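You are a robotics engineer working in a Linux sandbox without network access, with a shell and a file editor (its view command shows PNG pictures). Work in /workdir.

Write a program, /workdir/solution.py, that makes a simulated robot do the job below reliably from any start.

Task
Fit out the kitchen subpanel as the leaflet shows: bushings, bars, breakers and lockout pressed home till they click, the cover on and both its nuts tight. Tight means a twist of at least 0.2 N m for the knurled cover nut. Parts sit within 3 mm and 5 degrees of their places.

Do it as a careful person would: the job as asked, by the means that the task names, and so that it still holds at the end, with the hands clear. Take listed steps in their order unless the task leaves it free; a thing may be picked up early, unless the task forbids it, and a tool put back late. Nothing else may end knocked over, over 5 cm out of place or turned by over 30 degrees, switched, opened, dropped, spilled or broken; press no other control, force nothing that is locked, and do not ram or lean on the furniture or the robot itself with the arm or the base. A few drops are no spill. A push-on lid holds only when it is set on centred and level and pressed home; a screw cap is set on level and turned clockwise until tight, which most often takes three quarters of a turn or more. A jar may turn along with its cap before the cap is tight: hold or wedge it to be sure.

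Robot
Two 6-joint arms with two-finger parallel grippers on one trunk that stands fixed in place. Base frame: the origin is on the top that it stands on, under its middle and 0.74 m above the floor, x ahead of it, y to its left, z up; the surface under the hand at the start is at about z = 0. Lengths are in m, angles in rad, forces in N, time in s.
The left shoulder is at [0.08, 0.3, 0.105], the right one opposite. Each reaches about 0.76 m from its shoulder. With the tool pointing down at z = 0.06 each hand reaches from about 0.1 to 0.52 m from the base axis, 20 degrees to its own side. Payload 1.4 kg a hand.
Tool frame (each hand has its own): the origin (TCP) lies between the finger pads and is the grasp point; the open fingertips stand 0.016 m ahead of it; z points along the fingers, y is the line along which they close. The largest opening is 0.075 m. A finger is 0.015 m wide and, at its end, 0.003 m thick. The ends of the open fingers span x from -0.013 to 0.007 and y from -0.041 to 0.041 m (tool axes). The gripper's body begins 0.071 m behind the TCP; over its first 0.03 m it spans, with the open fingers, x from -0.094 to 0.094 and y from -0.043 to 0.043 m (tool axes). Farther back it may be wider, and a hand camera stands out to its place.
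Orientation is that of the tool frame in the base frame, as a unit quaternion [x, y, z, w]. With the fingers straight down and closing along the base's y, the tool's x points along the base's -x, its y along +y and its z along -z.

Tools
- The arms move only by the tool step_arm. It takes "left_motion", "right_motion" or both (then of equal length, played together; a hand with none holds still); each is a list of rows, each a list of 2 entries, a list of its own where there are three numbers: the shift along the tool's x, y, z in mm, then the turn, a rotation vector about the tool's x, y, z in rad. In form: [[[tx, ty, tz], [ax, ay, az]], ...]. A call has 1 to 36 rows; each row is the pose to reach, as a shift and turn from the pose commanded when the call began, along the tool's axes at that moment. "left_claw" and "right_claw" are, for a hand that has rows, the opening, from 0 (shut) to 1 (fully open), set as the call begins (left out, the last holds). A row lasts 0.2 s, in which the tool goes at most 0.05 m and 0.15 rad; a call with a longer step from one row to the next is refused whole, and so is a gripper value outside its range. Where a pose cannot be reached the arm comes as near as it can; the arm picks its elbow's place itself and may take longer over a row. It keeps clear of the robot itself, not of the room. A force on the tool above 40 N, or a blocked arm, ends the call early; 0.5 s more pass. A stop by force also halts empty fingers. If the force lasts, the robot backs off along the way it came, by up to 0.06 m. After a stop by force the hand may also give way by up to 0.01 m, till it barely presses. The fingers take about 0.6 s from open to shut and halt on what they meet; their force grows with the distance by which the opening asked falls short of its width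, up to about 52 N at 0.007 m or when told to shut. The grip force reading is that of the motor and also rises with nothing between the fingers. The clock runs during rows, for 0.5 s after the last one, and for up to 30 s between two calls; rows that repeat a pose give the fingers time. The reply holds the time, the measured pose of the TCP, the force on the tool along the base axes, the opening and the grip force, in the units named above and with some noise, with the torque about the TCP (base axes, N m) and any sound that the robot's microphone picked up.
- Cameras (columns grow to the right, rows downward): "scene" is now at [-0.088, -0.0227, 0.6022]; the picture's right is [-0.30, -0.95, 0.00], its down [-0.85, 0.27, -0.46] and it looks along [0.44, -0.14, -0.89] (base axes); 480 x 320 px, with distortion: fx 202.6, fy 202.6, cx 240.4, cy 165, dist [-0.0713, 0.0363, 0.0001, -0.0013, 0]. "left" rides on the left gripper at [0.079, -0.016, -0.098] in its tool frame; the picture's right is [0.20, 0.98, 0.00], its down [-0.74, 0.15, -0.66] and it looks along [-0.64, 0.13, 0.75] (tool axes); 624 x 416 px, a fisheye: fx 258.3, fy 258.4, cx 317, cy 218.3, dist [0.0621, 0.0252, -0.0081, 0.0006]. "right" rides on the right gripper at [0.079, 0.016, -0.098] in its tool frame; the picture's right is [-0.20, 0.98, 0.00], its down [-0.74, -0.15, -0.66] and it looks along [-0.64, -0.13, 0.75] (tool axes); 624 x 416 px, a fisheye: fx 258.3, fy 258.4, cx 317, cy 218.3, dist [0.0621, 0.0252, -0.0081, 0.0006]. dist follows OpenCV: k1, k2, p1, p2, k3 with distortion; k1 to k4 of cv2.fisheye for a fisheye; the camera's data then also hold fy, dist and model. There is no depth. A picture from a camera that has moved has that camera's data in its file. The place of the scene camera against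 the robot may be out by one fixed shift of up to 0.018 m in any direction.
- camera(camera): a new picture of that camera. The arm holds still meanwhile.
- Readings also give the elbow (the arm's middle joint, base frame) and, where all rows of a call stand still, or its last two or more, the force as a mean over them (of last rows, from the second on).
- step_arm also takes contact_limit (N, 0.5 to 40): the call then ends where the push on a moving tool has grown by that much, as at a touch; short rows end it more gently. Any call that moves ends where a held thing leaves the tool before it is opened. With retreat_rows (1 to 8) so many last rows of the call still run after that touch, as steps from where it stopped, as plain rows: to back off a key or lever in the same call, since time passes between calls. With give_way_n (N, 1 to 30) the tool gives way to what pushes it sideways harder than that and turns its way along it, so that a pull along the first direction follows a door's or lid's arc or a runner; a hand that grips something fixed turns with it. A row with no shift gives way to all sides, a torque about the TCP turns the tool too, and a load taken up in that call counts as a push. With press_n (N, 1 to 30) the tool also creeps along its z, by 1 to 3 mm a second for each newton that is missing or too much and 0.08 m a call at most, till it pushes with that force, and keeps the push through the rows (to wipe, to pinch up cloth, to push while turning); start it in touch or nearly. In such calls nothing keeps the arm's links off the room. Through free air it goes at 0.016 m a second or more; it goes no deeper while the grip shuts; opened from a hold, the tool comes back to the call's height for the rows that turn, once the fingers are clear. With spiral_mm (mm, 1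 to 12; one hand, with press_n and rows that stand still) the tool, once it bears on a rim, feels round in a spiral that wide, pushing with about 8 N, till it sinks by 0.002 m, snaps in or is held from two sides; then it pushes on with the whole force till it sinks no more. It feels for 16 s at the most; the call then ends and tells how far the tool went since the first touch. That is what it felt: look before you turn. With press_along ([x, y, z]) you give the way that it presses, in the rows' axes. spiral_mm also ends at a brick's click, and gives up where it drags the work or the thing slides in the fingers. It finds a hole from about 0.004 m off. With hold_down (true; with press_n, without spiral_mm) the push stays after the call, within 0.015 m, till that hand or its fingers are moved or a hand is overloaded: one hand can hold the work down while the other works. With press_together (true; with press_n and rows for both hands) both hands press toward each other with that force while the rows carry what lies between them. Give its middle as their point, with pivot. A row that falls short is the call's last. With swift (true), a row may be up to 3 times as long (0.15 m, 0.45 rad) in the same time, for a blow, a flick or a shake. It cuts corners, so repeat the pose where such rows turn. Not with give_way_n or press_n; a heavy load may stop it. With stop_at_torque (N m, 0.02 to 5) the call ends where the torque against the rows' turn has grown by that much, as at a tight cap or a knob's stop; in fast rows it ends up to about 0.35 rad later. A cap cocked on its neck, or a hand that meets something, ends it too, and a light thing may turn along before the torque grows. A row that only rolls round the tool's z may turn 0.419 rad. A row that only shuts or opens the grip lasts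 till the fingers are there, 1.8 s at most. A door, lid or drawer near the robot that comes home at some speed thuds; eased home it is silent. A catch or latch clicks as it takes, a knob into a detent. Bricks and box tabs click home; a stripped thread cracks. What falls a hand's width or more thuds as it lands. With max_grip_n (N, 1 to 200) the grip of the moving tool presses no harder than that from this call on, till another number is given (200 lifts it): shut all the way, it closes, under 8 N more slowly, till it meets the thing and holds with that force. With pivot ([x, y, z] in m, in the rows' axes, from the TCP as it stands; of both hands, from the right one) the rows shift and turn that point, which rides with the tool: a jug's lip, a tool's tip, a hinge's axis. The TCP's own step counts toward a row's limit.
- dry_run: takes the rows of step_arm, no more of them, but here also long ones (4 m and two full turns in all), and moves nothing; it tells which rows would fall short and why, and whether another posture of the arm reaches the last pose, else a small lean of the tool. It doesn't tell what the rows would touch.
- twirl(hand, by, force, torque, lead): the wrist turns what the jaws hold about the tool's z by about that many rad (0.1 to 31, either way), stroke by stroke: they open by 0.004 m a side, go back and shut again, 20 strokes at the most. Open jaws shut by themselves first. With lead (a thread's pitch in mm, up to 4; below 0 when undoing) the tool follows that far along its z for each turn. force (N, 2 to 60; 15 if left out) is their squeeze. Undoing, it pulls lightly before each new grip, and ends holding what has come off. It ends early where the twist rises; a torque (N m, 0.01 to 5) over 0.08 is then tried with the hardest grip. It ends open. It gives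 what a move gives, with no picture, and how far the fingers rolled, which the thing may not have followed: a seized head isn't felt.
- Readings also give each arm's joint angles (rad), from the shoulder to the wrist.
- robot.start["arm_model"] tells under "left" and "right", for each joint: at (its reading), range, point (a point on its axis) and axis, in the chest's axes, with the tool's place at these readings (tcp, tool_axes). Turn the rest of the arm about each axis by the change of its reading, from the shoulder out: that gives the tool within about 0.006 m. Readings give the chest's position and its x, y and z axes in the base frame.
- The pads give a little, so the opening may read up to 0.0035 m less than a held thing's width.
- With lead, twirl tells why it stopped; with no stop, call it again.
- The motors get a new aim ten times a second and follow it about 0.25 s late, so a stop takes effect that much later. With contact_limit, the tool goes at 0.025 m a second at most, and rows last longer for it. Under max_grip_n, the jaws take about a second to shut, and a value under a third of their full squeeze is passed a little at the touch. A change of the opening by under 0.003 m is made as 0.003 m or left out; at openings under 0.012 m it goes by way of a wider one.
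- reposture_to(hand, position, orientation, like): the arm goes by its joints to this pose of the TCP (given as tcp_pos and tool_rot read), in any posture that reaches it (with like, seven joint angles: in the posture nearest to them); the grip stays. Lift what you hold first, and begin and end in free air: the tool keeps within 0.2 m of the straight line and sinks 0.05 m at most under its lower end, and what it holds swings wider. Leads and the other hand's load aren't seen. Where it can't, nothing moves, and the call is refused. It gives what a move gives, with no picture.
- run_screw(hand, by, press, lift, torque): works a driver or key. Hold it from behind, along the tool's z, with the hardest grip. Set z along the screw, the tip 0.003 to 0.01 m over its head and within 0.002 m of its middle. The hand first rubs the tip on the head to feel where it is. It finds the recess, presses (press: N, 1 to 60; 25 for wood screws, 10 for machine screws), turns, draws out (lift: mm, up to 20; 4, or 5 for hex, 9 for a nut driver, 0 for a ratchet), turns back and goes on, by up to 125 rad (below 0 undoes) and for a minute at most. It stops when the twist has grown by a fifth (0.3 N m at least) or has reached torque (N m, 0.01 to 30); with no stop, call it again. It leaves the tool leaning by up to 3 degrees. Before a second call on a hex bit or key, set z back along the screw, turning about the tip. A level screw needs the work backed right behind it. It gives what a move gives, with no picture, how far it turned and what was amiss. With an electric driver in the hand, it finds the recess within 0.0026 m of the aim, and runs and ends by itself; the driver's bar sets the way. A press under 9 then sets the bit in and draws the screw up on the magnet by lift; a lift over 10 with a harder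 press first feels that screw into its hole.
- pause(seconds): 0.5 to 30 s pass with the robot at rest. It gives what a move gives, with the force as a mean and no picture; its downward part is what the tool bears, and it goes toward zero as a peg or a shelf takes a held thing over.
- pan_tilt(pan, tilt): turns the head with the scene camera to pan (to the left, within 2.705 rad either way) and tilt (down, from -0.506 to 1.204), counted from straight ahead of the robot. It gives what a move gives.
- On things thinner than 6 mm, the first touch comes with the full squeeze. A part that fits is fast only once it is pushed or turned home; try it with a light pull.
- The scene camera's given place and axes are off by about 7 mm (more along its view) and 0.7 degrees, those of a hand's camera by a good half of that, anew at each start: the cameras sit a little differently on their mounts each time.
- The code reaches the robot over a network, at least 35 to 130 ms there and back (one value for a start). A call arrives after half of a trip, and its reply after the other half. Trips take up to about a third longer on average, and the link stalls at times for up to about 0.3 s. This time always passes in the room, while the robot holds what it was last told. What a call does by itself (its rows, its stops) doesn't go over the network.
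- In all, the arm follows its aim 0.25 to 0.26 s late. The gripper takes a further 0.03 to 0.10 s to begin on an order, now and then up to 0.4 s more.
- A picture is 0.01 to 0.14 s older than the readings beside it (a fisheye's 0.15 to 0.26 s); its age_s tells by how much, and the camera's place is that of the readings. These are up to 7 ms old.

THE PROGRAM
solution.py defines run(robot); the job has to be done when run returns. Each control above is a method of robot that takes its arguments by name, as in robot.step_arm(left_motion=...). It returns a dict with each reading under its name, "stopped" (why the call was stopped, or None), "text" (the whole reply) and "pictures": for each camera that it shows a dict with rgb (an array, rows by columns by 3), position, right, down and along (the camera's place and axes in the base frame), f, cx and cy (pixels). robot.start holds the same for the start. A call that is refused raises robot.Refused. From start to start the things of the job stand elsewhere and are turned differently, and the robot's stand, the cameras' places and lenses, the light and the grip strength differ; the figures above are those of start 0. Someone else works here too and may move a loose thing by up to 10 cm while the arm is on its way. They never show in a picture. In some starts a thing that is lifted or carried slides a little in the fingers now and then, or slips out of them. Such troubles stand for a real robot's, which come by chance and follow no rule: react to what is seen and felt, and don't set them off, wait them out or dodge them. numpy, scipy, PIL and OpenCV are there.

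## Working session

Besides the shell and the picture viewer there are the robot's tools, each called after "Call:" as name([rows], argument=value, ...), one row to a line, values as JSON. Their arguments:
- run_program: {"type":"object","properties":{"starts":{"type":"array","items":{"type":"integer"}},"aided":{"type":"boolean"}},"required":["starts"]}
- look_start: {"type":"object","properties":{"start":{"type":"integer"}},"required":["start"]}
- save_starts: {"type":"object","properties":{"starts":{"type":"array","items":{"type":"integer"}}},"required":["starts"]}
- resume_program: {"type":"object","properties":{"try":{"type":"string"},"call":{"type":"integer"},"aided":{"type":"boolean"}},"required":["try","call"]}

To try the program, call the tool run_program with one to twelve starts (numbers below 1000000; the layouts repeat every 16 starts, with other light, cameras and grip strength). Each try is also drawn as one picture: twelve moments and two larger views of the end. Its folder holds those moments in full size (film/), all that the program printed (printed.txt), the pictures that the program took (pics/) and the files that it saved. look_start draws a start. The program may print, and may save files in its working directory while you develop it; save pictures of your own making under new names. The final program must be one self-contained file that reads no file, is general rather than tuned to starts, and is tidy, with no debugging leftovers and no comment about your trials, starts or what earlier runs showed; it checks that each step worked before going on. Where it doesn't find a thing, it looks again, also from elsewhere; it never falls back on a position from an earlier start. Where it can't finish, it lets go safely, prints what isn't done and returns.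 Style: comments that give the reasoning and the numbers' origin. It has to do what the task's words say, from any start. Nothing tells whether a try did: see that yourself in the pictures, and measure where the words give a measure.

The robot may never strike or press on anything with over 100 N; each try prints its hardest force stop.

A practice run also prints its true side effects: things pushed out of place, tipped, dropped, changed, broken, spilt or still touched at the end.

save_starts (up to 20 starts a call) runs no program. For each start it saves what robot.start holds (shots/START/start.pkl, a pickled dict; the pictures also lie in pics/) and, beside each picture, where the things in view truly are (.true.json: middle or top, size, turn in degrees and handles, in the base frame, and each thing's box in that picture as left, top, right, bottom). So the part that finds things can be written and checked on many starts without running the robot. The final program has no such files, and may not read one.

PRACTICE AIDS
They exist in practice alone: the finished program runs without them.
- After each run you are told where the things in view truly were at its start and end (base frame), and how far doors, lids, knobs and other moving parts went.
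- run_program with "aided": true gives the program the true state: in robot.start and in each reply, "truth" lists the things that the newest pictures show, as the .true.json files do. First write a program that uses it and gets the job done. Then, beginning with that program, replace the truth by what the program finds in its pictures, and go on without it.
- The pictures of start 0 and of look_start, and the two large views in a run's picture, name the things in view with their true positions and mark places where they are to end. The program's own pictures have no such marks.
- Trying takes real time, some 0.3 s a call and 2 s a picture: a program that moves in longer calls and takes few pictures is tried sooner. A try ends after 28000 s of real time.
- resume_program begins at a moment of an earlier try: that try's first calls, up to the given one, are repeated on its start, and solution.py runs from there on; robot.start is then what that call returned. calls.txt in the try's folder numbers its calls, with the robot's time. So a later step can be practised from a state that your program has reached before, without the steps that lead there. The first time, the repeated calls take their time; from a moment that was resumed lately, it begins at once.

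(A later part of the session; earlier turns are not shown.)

```bash
cd /workdir && cat src/i_job.py; sed -n 1,260p src/j_job.py
```

```text
# ----------------------------------------------------------------------------
# Getting to know the place.
# ----------------------------------------------------------------------------

# Views of the box that exercise every joint: the point looked at (mm, box axes), the way the
# camera faces (degrees), its distance (m), and the hand's lean outward and sideways.
CALIBRATION_VIEWS = dict(
    right=[(-10, 0, 0, 0.27, 0, 0), (-10, 0, 85, 0.25, 0, 0), (0, 0, 30, 0.26, 0.5, 0.25), (-30, -30, -45, 0.22, 0, 0)],
    left=[(0, 30, -60, 0.28, 0, 0), (0, 30, -110, 0.26, 0, 0), (0, 40, -10, 0.26, 0, 0), (-20, 20, -55, 0.3, 0.6, 0.2)])
PARKED_SWING = dict(right=-60 * DEG, left=40 * DEG)  # out of the other arm's way and of the scene camera's
CELLS = np.c_[grid(*(np.arange(a + 0.02, b, 0.02) for a, b in BENCH.T))]
CELLS = np.c_[CELLS, np.full(len(CELLS), 0.01)]


class Explorer:
    def __init__(self, robot):
        self.robot = robot
        self.right, self.left = self.arms = Arm(robot, "right"), Arm(robot, "left")
        self.world = World(self.arms)
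        self.out = None  # the arm that is at work; the other one is parked
        self.last_seen = np.zeros(3)  # where the part at work was last known to be

    def obstacles(self, arm, but=None):
        other = self.left if arm is self.right else self.right
        return self.world.things(but) + [Thing("parked arm", flat(*other.chain.base[:2], PARKED_SWING[other.side]))]

    def parked(self, arm):
        return tucked(arm, np.r_[PARKED_SWING[arm.side], np.zeros(5)])

    def go(self, arm, goal, opening=None, but=None):
        """Through the air to the joint angles `goal`."""
        if self.out not in (None, arm):
            self.go(self.out, self.parked(self.out))
        self.out = arm
        hand = arm.hand(max(arm.opening, opening or 0), arm.held)
        way = None if goal is None else route(arm, goal, self.obstacles(arm, but), hand)
        if way is None:
            raise Trouble(f"no clear way for the {arm.side} arm")
        arm.follow(way, opening, 0.6 if arm.held else 1.0)

    def scene_view(self, pan, tilt):
        self.robot.pan_tilt(pan=pan, tilt=tilt)
        pic = self.robot.camera(camera="scene")["pictures"]["scene"]
        return View(pic, camera_place(pic))

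    def find_box(self):
        """The box and the leaflet, roughly, from the head.  Returns the view that showed them."""
        pic = self.robot.start["pictures"]["scene"]
        others = (self.scene_view(pan, tilt) for tilt in (1.1, 0.85) for pan in (-0.5, 0.0, 0.5))
        for view in itertools.chain([View(pic, camera_place(pic))], others):
            fit = self.world.first_sight_of_box(view, np.arange(-42, 43, 6) * DEG)
            if fit:
                self.world.box = Thing("box", flat(*fit.T[:2, 3], yaw_of(fit.T)))
                self.world.leaflet = Thing("leaflet", Finder(view).leaflet(self.world.box)[1])
                return view
        raise Trouble("the box isn't to be seen")

    def calibrate(self, arm):
        world, calibration = self.world, arm.calibration
        view, fit = arm.find_fingers(arm.view_of(self.robot.start["pictures"][arm.side]))
        dev_print(arm.side, "fingers", fit.share)  #DEV
        if fit.share > 0.6:
            calibration.note_fingers(view, fit)
            calibration.refit(world.box.T)
        views = CALIBRATION_VIEWS[arm.side]
        for k, (x, y, yaw, distance, lean, side) in enumerate(views * 2):
            if k >= len(views) and len(calibration.sightings) >= 3:
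                return
            point, distance = apply(world.box.T, (x * MM, y * MM, 0.02)), distance + 0.02 * (k >= len(views))
            goal = vantage(arm, point, yaw_of(world.box.T) + yaw * DEG, distance, self.obstacles(arm), lean, side)
            if goal is None:
                continue
            self.go(arm, goal)
            view = arm.look()
            if not calibration.sightings or world.see_box(arm, view) is None:
                fit = world.first_sight_of_box(view, yaw_of(world.box.T) + np.arange(-12, 13, 3) * DEG)
                dev_print("    first sight", fit and (round(fit.share, 2), twist_to(world.box.T, fit.T) * TW))  #DEV
                if fit:
                    calibration.note_box(arm.q, view, fit)
            calibration.refit(world.box.T)
        if len(calibration.sightings) < 2:
            raise Trouble(f"the {arm.side} hand's camera doesn't find the box")

    def get_ready(self):
        world = self.world
        scene = self.find_box()
        dev_tag("cal")  #DEV
        self.out = self.left
        self.calibrate(self.right)
        # The arm tells better than the head where the box is, so all that the head saw moves along.
        shift = self.right.calibration.values[10:13] * (1, 1, 0)
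        self.right.calibration.values[10:13] -= shift
        world.box.T, world.leaflet.T, scene.place = (shifted(T, -shift) for T in (world.box.T, world.leaflet.T, scene.place))
        self.calibrate(self.left)
        # The hands look first where the head sees something that is neither wood nor known.
        interest, shown = np.full(len(CELLS), 0.3), scene.shows(CELLS)
        uv = scene.pixel(CELLS[shown])
        wood = cv2.erode(Finder(scene).likeness("wood"), np.ones((5, 5)))[tuple(uv.round().astype(int).T[::-1])]
        interest[shown] = np.where(scene.trace(world.fixed(), uv).thing < 0, 1.03 - np.clip(2 * wood, 0, 1), 0.1)
        self.survey(interest, world.missing, 16)

    def stations(self, arm):
        """Places to look at the bench from, each with the cells that it shows well."""
        pic = self.robot.start["pictures"][arm.side]
        for swing, radius, turn in itertools.product(np.arange(-80, 61, 14) * DEG, (0.17, 0.3, 0.43, 0.56), (0, -0.8, 0.8)):
            point = arm.chain.base + (radius * math.cos(swing), radius * math.sin(swing), 0.02)
            q = vantage(arm, point, swing + turn, 0.26, self.obstacles(arm)) if on_bench(point[:2]) else None
            if q is not None:
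                view = arm.view_of(pic, q)
                shown = view.shows(CELLS) & (np.linalg.norm(CELLS - view.place[:3, 3], axis=1) < 0.34)
                shown[shown] = view.trace(self.world.fixed(), view.pixel(CELLS[shown])).thing < 0
                yield arm, q, shown

    def seek(self, kind):
        """Looks for a part that is lost, first round where it last was."""
        near = np.exp(-0.5 * (np.linalg.norm((CELLS - self.last_seen)[:, :2], axis=1) / 0.07) ** 2)
        self.survey(0.02 + near, lambda: not self.world.of_kind(kind), 12)

    def survey(self, interest, wanted, most):
        """Looks from wherever most of the interesting cells show, till nothing is wanted any more."""
        dev_tag("survey")  #DEV
        stations = [station for arm in self.arms if not arm.held for station in self.stations(arm)]
        for _ in range(most):
            if not wanted() or not stations:
                return
            gains = [interest[shown].sum() / (1 + 0.3 * abs(q[0] - arm.q[0]) + 0.3 * abs(q[5]) + 1.5 * (arm is not self.out))
                     for arm, q, shown in stations]
            arm, q, shown = stations.pop(int(np.argmax(gains)))
            try:
                self.go(arm, q, FULL_OPENING)
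            except Trouble:
                continue
            self.world.update(arm.look())
            interest[shown] *= 0.2
            dev_print("survey", arm.side, q.round(2), "missing", self.world.missing())  #DEV


# ----------------------------------------------------------------------------
# Taking and setting down.
# ----------------------------------------------------------------------------

PADS = pose(UP * 12 * MM)  # where the pads bear on a part, in tool axes
GRIPPED = np.r_[np.array([1.5, 0.7, 0.7]) * MM, np.array([0.5, 0.5, 0.7]) * DEG]  # sigmas of a part's pose as it is gripped
SLIP = np.r_[np.array([0.9, 0.4, 3.5]) * MM, np.array([0.7, 3.5, 0.7]) * DEG]     # and of a slide, about PADS
CARRY = CRUISE - 15 * MM   # a part's foot at this height is above the breakers that stand about
# To rake a part in, the hand lies on its side, which keeps the camera off the bench: the lean (rad),
# and the opening that lifts the hand's body clear while the lower finger does the work.
RAKES = [(0.6, 0.0), (0.7, 0.0), (0.8, 0.0), (0.9, 0.025), (1.0, 0.05), (1.1, FULL_OPENING)]


def holds(arm, grip):
    return -4.5 < arm.opening / MM - grip.width < 4.0  # the pads give by up to 3.5 mm


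def tips_height(T, opening):
    return apply(T, np.vstack(finger_points(opening)))[:, 2].min()


class Handler(Explorer):
    def hover(self, arm, part, then):
        """Chooses a grasp and looks from high above it and again from close by, since the part may
        have been moved.  Returns the grasp, and how far above it the hand is."""
        grasp = height = None
        for _ in range(7):
            before = part.T
            if grasp is None:
                grasp, height = best_grasp(arm, part, self.obstacles(arm, part), then), None
                if grasp is None:
                    raise Trouble(f"the {part.kind} can't be gripped where it is")
            grip, T = grasp.grip, part.T @ grasp.reach
            opening, high = opening_for(grip, grip.play), CRUISE - grip.low * MM
            low = high if high < 55 * MM else (grip.top - grip.low + 14) * MM
            if height is None:
                self.go(arm, above(arm, T, high), max(opening, 45 * MM))  # wide enough to see between the fingers
                height = high
            else:
                arm.free_move(climb(arm, T, height, low))
                height = low
            view = arm.look()
            self.world.update(view)
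            if part not in self.world.loose:
                raise Trouble(f"the {part.kind} isn't where it was")
            if part.seen_in is not view:
                part.shunned.append(facing(T))
                dev_print("  UNSEEN", part.kind)  #DEV
                grasp = None
                continue
            if not MARKS[part.kind].period:
                part.T = flat(*part.T[:2, 3], yaw_of(before), part.T[2, 3])
            shift = twist_to(before, part.T)
            dev_print("  pick", arm.side, part.kind, round(height / MM), (shift * TW).round(1), "z", round(part.T[2, 3] / MM, 1), "cost", round(grasp.cost, 2), "lean", round(np.arccos(-grasp.hold[2, 2]), 2), round(norm(twist_to(grasp.hold, grasp.reach)[3:]), 2))  #DEV
            if norm(shift[:3]) > 15 * MM or abs(shift[5]) > 10 * DEG \
                    or awkwardness(arm, part.T @ grasp.reach, opening, self.obstacles(arm, part), margin=0.5) == np.inf:
                grasp = None
            elif height == low:
                return grasp, height
        self.world.loose.remove(part)
        raise Trouble(f"the {part.kind} can't be made out")

    def feel_bench(self, arm, part, T, opening):
        """One picture tells a small part's distance only to some mm.  A light touch on the bench
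        beside it tells its height, and with that where along the line of sight it is."""
        drop = tips_height(T, opening) - part.T[2, 3]
        if abs(part.T[2, 3]) > 12 * MM or awkwardness(arm, raised(T, -drop), opening, self.obstacles(arm, part), margin=0.3) == np.inf:
            return
        arm.line(raised(T, 10 * MM - drop), pace=0.3, rest=0)
        arm.touch(4, 19 * MM)
        rise = tips_height(arm.T, opening) - part.T[2, 3]
        dev_print("  bench", round(rise / MM, 1), arm.force)  #DEV
        if abs(rise) > 8.5 * MM:
            self.back_off(arm, opening)
            part.shunned.append(facing(T))
            raise Trouble(f"the fingers don't get down beside the {part.kind}")
        sight = part.middle - part.seen_in.place[:3, 3]
        part.T = shifted(part.T, sight * rise / sight[2])

    def pick(self, arm, part, then):
        """Grips a part and lifts it.  `then` tells for each grasp the cost of what is to follow."""
        dev_tag("pick")  #DEV
        self.last_seen = part.middle
        grasp, height = self.hover(arm, part, then)
        grip, T = grasp.grip, part.T @ grasp.reach
        opening, start = opening_for(grip, grip.play), (grip.top - grip.low + 5) * MM
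        arm.free_move(climb(arm, T, height, start), opening, rest=0)
        arm.settle(arm.calibration.tool(above(arm, T, start)), TIPS, 1.0 * MM)
        if part.kind in LOW_PARTS:
            self.feel_bench(arm, part, T, opening)
        T = raised(part.T @ grasp.reach, 6 * MM * grip.rests)
        arm.line(T, pace=0.3, rest=0)
        arm.settle(T, TIPS, 0.8 * MM)
        if grip.rests:
            arm.touch(4, 12 * MM)
        dev_print("  at grasp", (arm.T[:3, 3] - (part.T @ grasp.reach)[:3, 3]).round(4) * 1000, arm.force)  #DEV
        arm.grip(0.0, max_grip_n=200)
        dev_print("  gripped", round(arm.opening / MM, 1), grip.width, (arm.T[:3, 3] - (part.T @ grasp.reach)[:3, 3]).round(4) * 1000, arm.force)  #DEV
        if not holds(arm, grip):
            self.back_off(arm, opening)
            part.shunned.append(facing(T))
            raise Trouble(f"the fingers missed the {part.kind}")
        self.world.loose.remove(part)
        # The pads centre the part between them; along them it stays where the hand came to stand.
        hold = grasp.hold if grip.rests else moved(grasp.hold, twist_to(T, arm.T) * (1, 0, 1, 0, 1, 0))
        arm.held, arm.grasp, self.last_seen = Thing(part.kind, inv(hold)), grasp, part.middle
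        self.note_hold(arm)
        arm.free_move(climb(arm, arm.T, 0, max(CARRY - part.T[2, 3], 20 * MM), arm.held.T[:3, 3]), rest=0)

    def note_hold(self, arm):
        """Keeps how the part looks in the fingers while it still stands where it was seen."""
        view, pads, part = arm.look(), arm.T @ PADS, arm.held.at(arm.T @ arm.held.T)
        spread = np.abs(np.kron(np.eye(2), arm.held.T[:3, :3].T)) @ GRIPPED
        fit = view.fit(part, self.world.things(), spread, (4, 3, 2, 2))
        dev_print("    hold", round(fit.share, 2), fit.count, (twist_to(pads, fit.T @ inv(part.T) @ pads) * TW).round(1))  #DEV
        if fit.share > 0.6 and fit.count >= 25:
            part.T = fit.T
        P, *looks = view.edges_on(part, self.world.things())
        arm.held.T, arm.as_gripped = inv(arm.T) @ part.T, (inv(pads) @ part.T, [apply(inv(pads) @ part.T, P)] + looks)

    def see_held(self, arm, view):
        """Measures how far the part has slid along the pads or turned between them since it was gripped."""
        if not holds(arm, arm.grasp.grip):
            raise Trouble(f"the {arm.held.kind} has slipped out")
        (first, edges), pads = arm.as_gripped, arm.T @ PADS

        def outline(T):
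            shown = view.shows(apply(T, edges[0]))
            return [column[shown] for column in edges]

        fit = view.adjust(arm.T @ arm.held.T @ inv(first), SLIP, outline, (2, 2))
        wide = max((view.adjust(moved(pads, np.array(guess) * SLIP), SLIP, outline, (10, 6, 4, 2, 2))
                    for guess in ((0, 0, 0, 0, 0, 0), (0, 0, 2, 0, 0, 0), (0, 0, 0, 0, 2, 0), (0, 0, 0, 0, -2, 0))), key=lambda f: f.share)
        dev_print("    held", fit.count, *(f"{f.share:.2f} {(twist_to(pads, f.T) * TW)[[0, 2, 4]].round(1)}" for f in (fit, wide)), round(arm.opening / MM, 1))  #DEV
        fit = wide if wide.share > fit.share + 0.05 else fit
        if fit.share < 0.4:
            raise Trouble(f"the {arm.held.kind} isn't seen in the fingers")
        # Under a pixel is the measure's own scatter.
        motion = np.linalg.norm(view.pixel(apply(fit.T, edges[0])) - view.pixel(apply(pads, edges[0])), axis=1).mean()
        arm.held.T = inv(arm.T) @ (fit.T if motion > 1.0 else pads) @ first
        if motion > 1.0: dev_print("    SLID", round(motion, 1), (twist_to(pads, fit.T) * TW)[[0, 2, 4]].round(1))  #DEV

    def back_off(self, arm, opening):
        """Lets go and rises straight up."""
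        arm.held = None
        arm.grip(opening)
        arm.free_move(climb(arm, arm.T, 0, max(25 * MM, CRUISE + 5 * MM - apply(arm.T, TIPS)[2])))

    def free_spots(self, kind, near):
        """Poses on the bench, nearest to a point first, with a finger's room all round the part."""
        shape, things = SHAPES[kind], self.world.things()
        outline = np.c_[grid(*(np.linspace(-h, h, 2 + int(h / 0.008)) for h in shape.half[:2]))]
        spots = CELLS[on_bench(CELLS[:, :2] + 0.06) & on_bench(CELLS[:, :2] - 0.06)]
        for x, y, _ in sorted(spots, key=lambda spot: norm(spot[:2] - near[:2])):
            for yaw in np.array([0, -30, 30, -60, 60, 90] if MARKS[kind].period else [0]) * DEG:
                T = flat(x, y, yaw)
                skirt = np.c_[outline, np.full((len(outline), 2), 0.012)]
                if clearance(placed(T, skirt), things) > 0.016:
                    yield T

    def set_down(self, arm, then):
        """Sets the held part on the bench where the right hand can take it easily."""
        dev_tag("set down")  #DEV
        kind, grasp, best = arm.held.kind, arm.grasp, (np.inf, None)
        between = (self.world.box.T[:3, 3] + arm.chain.base) / 2
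        for T in itertools.islice(self.free_spots(kind, between), 400):
            cost, place = best_place(arm, kind, inv(arm.held.T), grasp.grip, same_places(kind, T), self.obstacles(arm), 15 * MM)
            if cost < best[0] and (again := best_grasp(self.right, Thing(kind, place), self.obstacles(self.right), then, best[0] - cost)):
                best = (cost + again.cost, place)
            if best[0] < 0.45:
                break
        if best[1] is None:
            raise Trouble(f"there is no room to set the {kind} down")
        place, foot = best[1], arm.held.T[:3, 3]
        T = place @ inv(arm.held.T)
        dev_print("  set down at", place[:3, 3], round(yaw_of(place) / DEG), round(best[0], 2))  #DEV
        self.go(arm, above(arm, T, CARRY, foot))
        view = arm.look()
        try:
            self.see_held(arm, view)
        except Trouble:  # however it hangs in the fingers, it is best off on the bench
            if not holds(arm, grasp.grip):
                raise
        self.world.update(view, [arm.held.at(arm.T @ arm.held.T)])
        T = place @ inv(arm.held.T)
        if clearance(placed(T, arm.hand(held=arm.held)), self.world.loose) < 3 * MM:
            raise Trouble(f"something is in the {kind}'s way")
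        arm.free_move(climb(arm, T, CARRY, 12 * MM, foot))
        arm.touch(4, 24 * MM)
        dev_print("  down", (twist_to(place, arm.T @ arm.held.T) * TW).round(1), arm.force)  #DEV
        part = Thing(kind, upright(arm.T @ arm.held.T))
        part.facing = 1.0
        self.world.loose.append(part)
        self.back_off(arm, opening_for(grasp.grip, 6))
        return part

    def plan_rake(self, arm, part):
        """The hand's pose with a fingertip just behind the part, that fingertip, the opening and the way to go; or None."""
        others, out = self.obstacles(arm, part), np.r_[outward(arm, part.middle), 0]
        body = np.c_[apply(part.T, part.shape.points), np.zeros(len(part.shape.points))]
        for length, turn in itertools.product((0.06, 0.04), (0, 0.3, -0.3, 0.6, -0.6)):
            back = rot(UP * turn) @ out
            way = -length * back
            if min(clearance(body + np.r_[way * f, 0], others) for f in (0.25, 0.5, 0.75, 1)) < 5 * MM \
                    or not any(best_grasp(hand, part.at(shifted(part.T, way)), self.obstacles(hand, part), lambda _: 0.0) for hand in self.arms):
                continue
            behind = part.middle + back * (((body[:, :3] - part.middle) @ back).max() + 5 * MM)
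            behind[2] = body[:, 2].max() - 4 * MM
            for (lean, opening), side in itertools.product(RAKES, (1, -1)):
                R = hand_down(math.atan2(back[1], back[0]) + side * np.pi / 2, lean * back[:2])
                tip = np.array([0, -np.sign(R[2, 1]) * (opening / 2 + FINGER[0, 4]), TIP])
                T = pose(behind - R @ tip, R)
                if all(awkwardness(arm, shifted(T, way * f), opening, others, 10 * MM) < np.inf for f in (0, 0.5, 1)) \
                        and above(arm, T, CARRY, tip) is not None:
                    return T, tip, opening, way
        return None

    def rake(self, arm, part):
        """Draws a low part that no grip reaches nearer, under a fingertip that bears lightly on its far edge."""
        dev_tag("rake")  #DEV
        self.last_seen = part.middle
        for height in (CARRY, 25 * MM, None):
            plan = self.plan_rake(arm, part)
            if plan is None or part not in self.world.loose:
                raise Trouble(f"the {part.kind} can't be drawn nearer")
            T, tip, opening, way = plan
            dev_print("  rake", arm.side, part.T[:3, 3], arm.solve(T).round(2), opening, way)  #DEV
            if height:
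                self.go(arm, above(arm, T, height, tip), opening)
                self.world.update(arm.look())
        arm.line(raised(T, 9 * MM), opening)
        arm.settle(raised(T, 9 * MM), tip)
        arm.touch(4, 18 * MM)
        dev_print("  rake on", ((apply(arm.T, tip) - apply(T, tip)) * 1000).round(1), arm.force)  #DEV
        arm.look()  #DEV
        start = arm.calibration.tool(arm.chain.solve(arm.aim) - arm.bias)
        arm.press(3, arm.rows_to(shifted(start, way), 0.12))
        dev_print("  raked", ((apply(arm.T, tip) - apply(T, tip)) * 1000).round(1), arm.force)  #DEV
        arm.look()  #DEV
        part.T = shifted(part.T, way)
        self.back_off(arm, opening)
        self.world.update(arm.look())


# ----------------------------------------------------------------------------
# Doing the job.
# ----------------------------------------------------------------------------

ATTEMPTS = 8
MISHAPS = (Trouble, ValueError, IndexError, cv2.error)  # a fit on a useless picture may also fail in the numbers
FERRY_COST = 0.5  # setting a part down and taking it again is as bad as a grasp that leans by this much
STROKE = 225 * DEG  # as far as the wrist rolls, and five of the eight flats as which a nut's knurl grips
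PECKS = [(0, 0), (1, 0), (-1, 0), (0, 1), (0, -1), (2, 0), (-2, 0), (1, 1), (-1, -1), (1, -1), (-1, 1)]
THREAD = 6 * MM     # a nut that is set on its stud stands this far above the cover; a turn takes it down 1 mm


class Job(Handler):
    def cost_of_fitting(self, step):
```

```bash
cd /workdir && sed -n 260,529p src/j_job.py; cat dev/e6.py dev/devlog.py
```

```text
    def cost_of_fitting(self, step):
        """For the right hand: a function from a grasp to the cost of fitting the part with it."""
        known, places = {}, same_places(step.kind, self.world.box.T @ step.seat)

        def cost(grasp):
            hold = grasp.hold if MARKS[step.kind].period else flat(0, 0, -facing(grasp.hold)) @ grasp.hold
            key = (grasp.grip, tuple(hold.round(4).ravel()))
            if key not in known:
                too_slanted = step.kind == "nut" and hold[2, 2] > -0.999  # it is turned about the tool's z
                known[key] = np.inf if too_slanted else best_place(
                    self.right, step.kind, hold, grasp.grip, places, self.obstacles(self.right), step.stops[-1])[0]
            return known[key]
        return cost

    def fetch(self, step):
        """Gets a part for this step into the right hand, by way of a nearer spot if need be."""
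        world, then = self.world, self.cost_of_fitting(step)
        ways = [(self.right, then), (self.right, lambda grasp: FERRY_COST + 0.3), (self.left, lambda grasp: FERRY_COST + 0.3)]
        for _ in range(4):
            if not world.of_kind(step.kind):
                self.seek(step.kind)
            # One that has come to lie in the box would be in the way of the others.
            parts = [part for part in world.of_kind(step.kind) if world.in_box(part)] or world.of_kind(step.kind)
            plans = [(grasp.cost, part, arm, after) for part in parts for arm, after in ways
                     if (grasp := best_grasp(arm, part, self.obstacles(arm, part), after))]
            if plans:
                _, part, arm, after = min(plans, key=lambda plan: plan[0])
                self.pick(arm, part, after)
                if after is not then:
                    self.pick(self.right, self.set_down(arm, then), then)
                return
            rakes = [(norm(part.middle - arm.chain.base), arm, part) for part in parts
                     for arm in self.arms if part.kind in LOW_PARTS and self.plan_rake(arm, part)]
            if not rakes:
                break
            self.rake(*min(rakes, key=lambda plan: plan[0])[1:])
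        world.loose = [part for part in world.loose if part.kind != step.kind]  # they may have been seen wrongly
        raise Trouble(f"no {step.kind} is within reach")

    def align(self, step):
        """Brings the held part to just above its seat.  One picture shows both it and the box, so
        what is left of the calibration's error drops out.  Returns where the seat seems to be."""
        arm, world = self.right, self.world
        dev_tag("align")  #DEV
        places = same_places(step.kind, world.box.T @ step.seat)
        cost, seat = best_place(arm, step.kind, inv(arm.held.T), arm.grasp.grip, places, self.obstacles(arm), step.stops[-1], 0.3)
        if cost == np.inf:
            raise Trouble(f"the {step.kind} can't be fitted as it is held")
        in_box, height = inv(world.box.T) @ seat, step.stops[0]
        self.go(arm, above(arm, seat @ inv(arm.held.T), height, arm.held.T[:3, 3]))
        for stop in step.stops:
            if stop != height:
                arm.free_move(climb(arm, seat @ inv(arm.held.T), height, stop, arm.held.T[:3, 3], 0.3))
                height = stop
            for _ in range(3):
                view = arm.look()
                self.see_held(arm, view)
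                box = world.see_box(arm, view, [arm.held.at(arm.T @ arm.held.T)])
                if box is None:
                    raise Trouble("the box isn't seen")
                seat, foot = box @ in_box, arm.held.T[:3, 3]
                off = twist_to(raised(seat, stop), arm.T @ arm.held.T)
                dev_print("  align", step.kind, round(stop / MM), (off * TW).round(1))  #DEV
                goal = above(arm, seat @ inv(arm.held.T), stop, foot)
                if goal is None:
                    raise Trouble(f"the {step.kind}'s seat is out of reach as it is held")
                arm.settle(arm.calibration.tool(goal), foot, 0.5 * MM)
                if norm(off[:2]) < (2.5 if stop == step.stops[-1] else 5) * MM:
                    break
        return seat

    def lower_into(self, step, seat):
        """Lowers the part till it bears on something.  If that is a rim, it is lifted and tried a little to the
        side: the wrist is too soft to slide it there.  Returns where the seat is found to be.
        Every rim is 7.5 mm or more above the seat, or 5 mm above the start of a nut's thread."""
        arm, down, stop = self.right, -seat[:3, 2], step.stops[-1]
        dev_tag("press")  #DEV
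        # The camera is least sure of the way that it faces, most of all along a bar.
        aside = flat(0, 0, facing(arm.T))[:3, :2] * (3.5 if step.kind in BARS else 2.2, 1.8) * MM
        for peck in PECKS:
            place = shifted(seat, aside @ peck)
            if peck != PECKS[0]:
                arm.line(raised(arm.T, stop - twist_to(seat, arm.T @ arm.held.T)[2]), rest=0)
                T = raised(place @ inv(arm.held.T), stop)
                arm.line(T, rest=0)
                arm.settle(T, arm.held.T[:3, 3], 0.5 * MM)
            arm.touch(5, stop + 4 * MM, down)
            if step.kind in BARS:  # with one end on the rim it tips between the pads
                self.see_held(arm, arm.look())
            off = twist_to(seat, arm.T @ arm.held.T)
            dev_print("  lowered", peck, (off * TW).round(1), arm.force)  #DEV
            if arm.snapped or off[2] < (THREAD + 2.5 * MM if step.kind == "nut" else 5.5 * MM) and norm(off[3:5]) < 2.5 * DEG:
                return place
            arm.look()  #DEV
        raise Trouble(f"the {step.kind} doesn't go in")

    def press_till_it_snaps(self, seat):
        """Pushes ever harder.  The controller's push ends at 30 N and a catch may need 45 N, so the
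        last of it comes from aiming deeper, which the robot's own force stop bounds."""
        arm, down = self.right, -seat[:3, 2]
        for force in (14, 21, 30):
            if not arm.snapped:
                arm.press(force, arm.still(1.4), down)
                dev_print("  press", force, ((arm.T[:3, 3] - seat[:3, 3]) * 1000).round(1), arm.force, round(arm.opening / MM, 1))  #DEV
        for _ in range(3):
            if arm.snapped or arm.nudge(2 * MM * down):
                break
            dev_print("  nudge", ((arm.T[:3, 3] - seat[:3, 3]) * 1000).round(1), arm.force)  #DEV

    def press_from_above(self, step, seat):
        """With the fingertips on its top the part is free to find its own way down."""
        arm, grip = self.right, PRESSES[step.kind]
        dev_tag("press top")  #DEV
        options = [(lean + awkwardness(arm, T, opening_for(grip, 0), self.obstacles(arm), 12 * MM), T) for yaw in grip.yaws
                   for lean in (0, 0.15, 0.3) for T in [seat @ grasp_of(grip, yaw * DEG, lean, 0).hold]]
        cost, T = min(options, key=lambda option: option[0])
        if cost == np.inf:
            raise Trouble(f"the fingers don't get at the {step.kind}'s top")
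        self.go(arm, above(arm, T, 25 * MM), opening_for(grip, 0))
        arm.free_move(climb(arm, T, 25 * MM, 9 * MM, pace=0.3), rest=0)
        arm.settle(raised(T, 9 * MM), TIPS)
        arm.touch(5, 12 * MM)
        dev_print("  on top", (arm.T[:3, 3] - T[:3, 3]).round(4) * 1000, arm.force)  #DEV
        self.press_till_it_snaps(seat)
        arm.touch(3)
        self.back_off(arm, arm.opening)

    def tighten(self, seat):
        """Turns the nut clockwise, stroke by stroke, till it twice running resists with 0.33 N m: well over
        the 0.2 N m asked.  Under a 40 N grip the fingers would ride over the knurl at 0.7 N m."""
        arm = self.right
        dev_tag("tighten")  #DEV
        foot, opening = arm.held.T[:3, 3], opening_for(arm.grasp.grip, 7)
        first = arm.T
        axis = flat(*apply(first, foot)[:2])
        middle = facing(first) - arm.q[5]  # the way the hand faces in the middle of its roll
        # After the first stroke the fingertips stay 5.5 mm above the cover, and the nut sinks between them.
        later = seat[2, 3] + 5.5 * MM - tips_height(first, opening)

        def at(turn, rise):
            return raised(axis @ flat(0, 0, middle + turn - facing(first)) @ inv(axis) @ first, rise)

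        def rows(a, b, rises, step):
            n = 2 + int(abs(b - a) / step)
            return [arm.solve(at(*pair)) for pair in np.linspace((a, rises[0]), (b, rises[1]), n)[1:]] + [arm.solve(at(b, rises[1]))]

        arm.bias, rises, stops = np.zeros(6), (-1 * MM, -2 * MM), 0
        for _ in range(18):  # the thread's six turns take ten strokes
            began = wrap(facing(arm.T) - middle)
            stopped = arm.play(rows(began, -STROKE / 2, rises, 0.06 if stops else 0.135), stop_at_torque=0.33)
            ended = wrap(facing(arm.T) - middle)
            dev_print("  stroke", round(began, 2), round(ended, 2), (apply(inv(seat) @ arm.T, foot) * 1000).round(1), arm.force, arm.reply["right_torque"], round(arm.opening / MM, 1))  #DEV
            if stopped and "torque" not in stopped:
                break
            stops = stops + 1 if stopped else 0
            if stops > 1 and began - ended < 0.7:
                return True
            if not stopped or ended < 0.8 - STROKE / 2:
                rises = (later + 0.6 * MM, later - 0.6 * MM)
                arm.grip(opening, 0.6)
                arm.play(rows(ended, STROKE / 2, (rises[1], rises[0]), 0.35), swift=True)
                arm.settle(at(STROKE / 2, rises[0]), foot, 1.5 * MM)
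                arm.grip(0.0, 1.0, max_grip_n=40)
                if not holds(arm, arm.grasp.grip):
                    break
        return False

    def see_seated(self, step):
        """The part as it is seen at its seat, or None; and where the seat seems to be."""
        dev_tag("check")  #DEV
        arm, world = self.right, self.world
        seat = world.box.T @ step.seat
        for turn in (None, 0, 60, -60):
            if turn is not None:
                goal = vantage(arm, seat[:3, 3], yaw_of(seat) + turn * DEG, 0.2, self.obstacles(arm) + [Thing(step.kind, seat)])
                if goal is None:
                    continue
                self.go(arm, goal)
            view = arm.look()
            box = world.see_box(arm, view, [Thing(step.kind, world.box.T @ step.seat)])
            if box is not None:
                seat = box @ step.seat
                fit = view.fit(Thing(step.kind, seat), [world.box.at(box)], spread_of(3, 4, 2, 3), (8, 5, 3, 2))
                dev_print("  check", round(fit.share, 2), fit.count, (twist_to(seat, fit.T) * TW).round(1))  #DEV
                if fit.share > 0.5 and fit.count >= FEW:
                    return Thing(step.kind, fit.T), seat
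        return None, seat

    def fit_part(self, step):
        arm, world = self.right, self.world
        if not arm.held:
            self.fetch(step)
        arm.snapped, seat = False, self.align(step)
        dev_checkpoint("aligned")  #DEV
        seat = self.lower_into(step, seat)
        if step.kind == "nut":
            fast = self.tighten(seat)
        else:
            if step.kind in PRESSES:
                self.press_till_it_snaps(seat)
            arm.touch(3, down=-seat[:3, 2])
        self.back_off(arm, opening_for(arm.grasp.grip, RELEASE))
        part, seat = self.see_seated(step)
        if step.kind in PRESSES and part and not arm.snapped:
            self.press_from_above(step, seat)
            part, seat = self.see_seated(step)
        off = twist_to(seat, part.T) if part else np.full(6, np.inf)
        in_place = norm(off[:2]) < 3.5 * MM and off[2] < 6 * MM and norm(off[3:5]) < 5 * DEG
        if not (arm.snapped if step.kind in PRESSES else in_place and (step.kind != "nut" or fast)):
            if part:
                world.loose.append(part)
            self.last_seen = seat[:3, 3]
            raise Trouble(f"the {step.kind} isn't home")
        dev_print("  DONE", step.kind, "in place", int(in_place))  #DEV
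        world.add_to_box(step)
        arm.calibration.refit(world.box.T)

    def recover(self, step, keep):
        """After a trouble: gets the hand up, and empty unless it may keep the part for another try."""
        arm = self.out
        dev_tag("recover")  #DEV
        arm.look()  #DEV
        if arm.held and not holds(arm, arm.grasp.grip):
            self.last_seen, arm.held = arm.T[:3, 3], None
        if not arm.held:
            self.back_off(arm, max(arm.opening, 20 * MM) + 4 * MM)
            self.world.update(arm.look())
            return
        foot = arm.held.T[:3, 3]
        arm.free_move(climb(arm, arm.T, 0, max(10 * MM, CARRY - apply(arm.T, foot)[2]), foot))
        if not keep or arm is not self.right:
            self.set_down(arm, self.cost_of_fitting(step))

    def do(self, step):
        """After a trouble the same hold gets a second try; then the part is set down and taken anew."""
        for attempt in range(ATTEMPTS):
            try:
                if attempt:
                    self.recover(step, keep=attempt % 2 == 1)
                return self.fit_part(step)
            except MISHAPS as trouble:
                dev_trouble(trouble)  #DEV
                why = trouble
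        raise Trouble(why)

    def finish(self, step):
        """Sets down what is still held, and takes the hands clear."""
        for _ in range(3):
            try:
                if step:
                    self.recover(step, keep=False)
                return self.go(self.out, self.parked(self.out))
            except MISHAPS as trouble:
                dev_trouble(trouble)  #DEV
                print(f"The {self.out.side} arm didn't get clear: {trouble}.")


def run(robot):
    job, step = Job(robot), None
    try:
        job.get_ready()
        for step in STEPS:
            job.do(step)
        step = None
        print("All parts are in, the cover is on, both nuts are tight and the lockout is on.")
    except MISHAPS as trouble:
        left = STEPS[len(job.world.fitted):]
        print(f"Stopped, as {trouble}.  Not fitted: {', '.join(step.kind for step in left)}.")
    if job.out:
        job.finish(step)
import traceback
RESUME=None
def run(robot):
    if RESUME: job=dev_restore(robot,*RESUME)
    else: job=Job(Counting(robot)); _JOB[0]=job; job.dev_things=lambda: job.world.things()
    stp=None
    try:
        try:
            if not RESUME: job.get_ready()
            for k,stp in enumerate(STEPS):
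                if any(stp is d for d in job.world.fitted): continue
                dev_print('=====',k,stp.kind,'cpu',round(_time.process_time())); dev_checkpoint()
                job.do(stp)
            stp=None
        except MISHAPS as t: dev_print('GAVE UP',t if isinstance(t,Trouble) else traceback.format_exc())
        job.finish(stp)
        dev_print('FINISHED',len(job.world.fitted))
    except Exception: dev_print(traceback.format_exc())
    finally: dev_save(job.robot.start)
import pickle as _pk, time as _time, os as _os
np.set_printoptions(suppress=True,linewidth=190,precision=3)
TW=np.array([1000]*3+[1/DEG]*3)
_LOG=[];_MOV=[];_N=[0];_TAG=['']; _JOB=[None]
def dev_tag(t): _TAG[0]=t
def dev_picture(arm,pic,view):
    j=_JOB[0]
    _LOG.append(dict(name=_TAG[0],pic=pic,side=arm.side,q=arm.q.copy(),w=arm.opening,cal=arm.calibration.values.copy(),place=view.place.copy(),T=arm.T,time=arm.reply.get('time'),held=arm.held and (arm.held.kind,arm.held.T.copy()),
        things=[(t.kind,t.T.copy()) for t in j.dev_things()] if j else []))
def dev_move(arm,args):
    r=arm.reply
    extra=[l for l in r['text'].split('\n') if l and not any(l.startswith(x) for x in ('left_','right_','time','chest','head','left joints allow','right joints allow'))]
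    _MOV.append(dict(tag=_TAG[0],side=arm.side,aim=arm.aim.copy(),q=arm.q.copy(),T=arm.T,bias=arm.bias.copy(),args={k:(len(v) if 'motion' in k else v) for k,v in args.items()},rep={k:v for k,v in r.items() if k not in('pictures','text')},extra=extra))
    extra=[l for l in extra if 'stops so far' not in l]
    if extra or r['stopped'] and 'contact_limit' not in args: dev_print('  note',arm.side,r['stopped'],extra)
def dev_print(*a):
    with open('dev.txt','a') as f: print(f"[{_MOV[-1]['rep']['time'] if _MOV else 0:.0f}s p{len(_LOG)} m{len(_MOV)}]",*a,file=f)
def dev_save(start=None):
    _pk.dump(_LOG,open('log.pkl','wb')); _pk.dump(_MOV,open('mov.pkl','wb'))
    if start is not None: _pk.dump(start,open('start.pkl','wb'))
def dev_candidate(*a): pass
class Counting:
    """robot proxy that counts calls like calls.txt does"""
    def __init__(self,robot,start=None,n=0): self._r=robot; self.start=start or robot.start; self.Refused=robot.Refused; self.n=n; self.truth=None
    def __getattr__(self,name):
        f=getattr(self._r,name)
        def call(**k):
            self.n+=1; r=f(**k)
            if r.get('truth') is not None: self.truth=r['truth']
            return r
        return call
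def dev_state(job):
    def arm(a): return dict(values=a.calibration.values,sightings=a.calibration.sightings,fingers=a.calibration.fingers,aim=a.aim,bias=a.bias,reply={k:v for k,v in a.reply.items() if k!='pictures'},
        held=a.held and (a.held.kind,a.held.T),grasp=a.grasp and (tuple(a.grasp.grip),)+tuple(a.grasp[1:]),as_gripped=a.as_gripped,guessed=a.aim_guessed)
    w=job.world
    return dict(arms={a.side:arm(a) for a in job.arms},box=w.box.T,leaflet=w.leaflet.T,fitted=[k for k,s in enumerate(STEPS) if any(s is d for d in w.fitted)],loose=[(p.kind,p.T,p.facing) for p in w.loose],out=job.out.side)
def dev_checkpoint(name=''):
    job=_JOB[0]; dev_print('  ckpt',job.robot.n,name); _pk.dump(dev_state(job),open(f'ckpt_{job.robot.n}.pkl','wb'))
def dev_restore(robot,run,call):
    d=f'/workdir/runs/{run}/'; s=_pk.load(open(d+f'ckpt_{call}.pkl','rb'))
    job=Job(Counting(robot,_pk.load(open(d+'start.pkl','rb')),call)); _JOB[0]=job; job.dev_things=lambda: job.world.things()
    for a in job.arms:
        e=s['arms'][a.side]; c=a.calibration; c.values,c.sightings,c.fingers=e['values'],e['sightings'],e['fingers']
        a.take({**e['reply'],'text':''}); a.aim,a.bias,a.as_gripped,a.aim_guessed=e['aim'],e['bias'],e['as_gripped'],e['guessed']
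        a.held=e['held'] and Thing(*e['held']); a.grasp=e['grasp'] and Grasp(Grip(*e['grasp'][0]),*e['grasp'][1:])
    w=job.world; w.box=Thing('box',s['box']); w.leaflet=Thing('leaflet',s['leaflet'])
    for k in s['fitted']: w.add_to_box(STEPS[k])
    for k,T,f in s['loose']:
        t=Thing(k,T); t.facing=f; w.loose.append(t)
    job.out=job.right if s['out']=='right' else job.left
    return job
def dev_truth(word):
    t=_JOB[0].robot.truth
    t=t.get('things',t) if isinstance(t,dict) else t or []
    return [{k:v for k,v in e.items() if k not in('box','name','size')} for e in t if word in e.get('name','')]
def dev_trouble(t):
    import traceback
    dev_print('TROUBLE',t if isinstance(t,Trouble) else traceback.format_exc())
```

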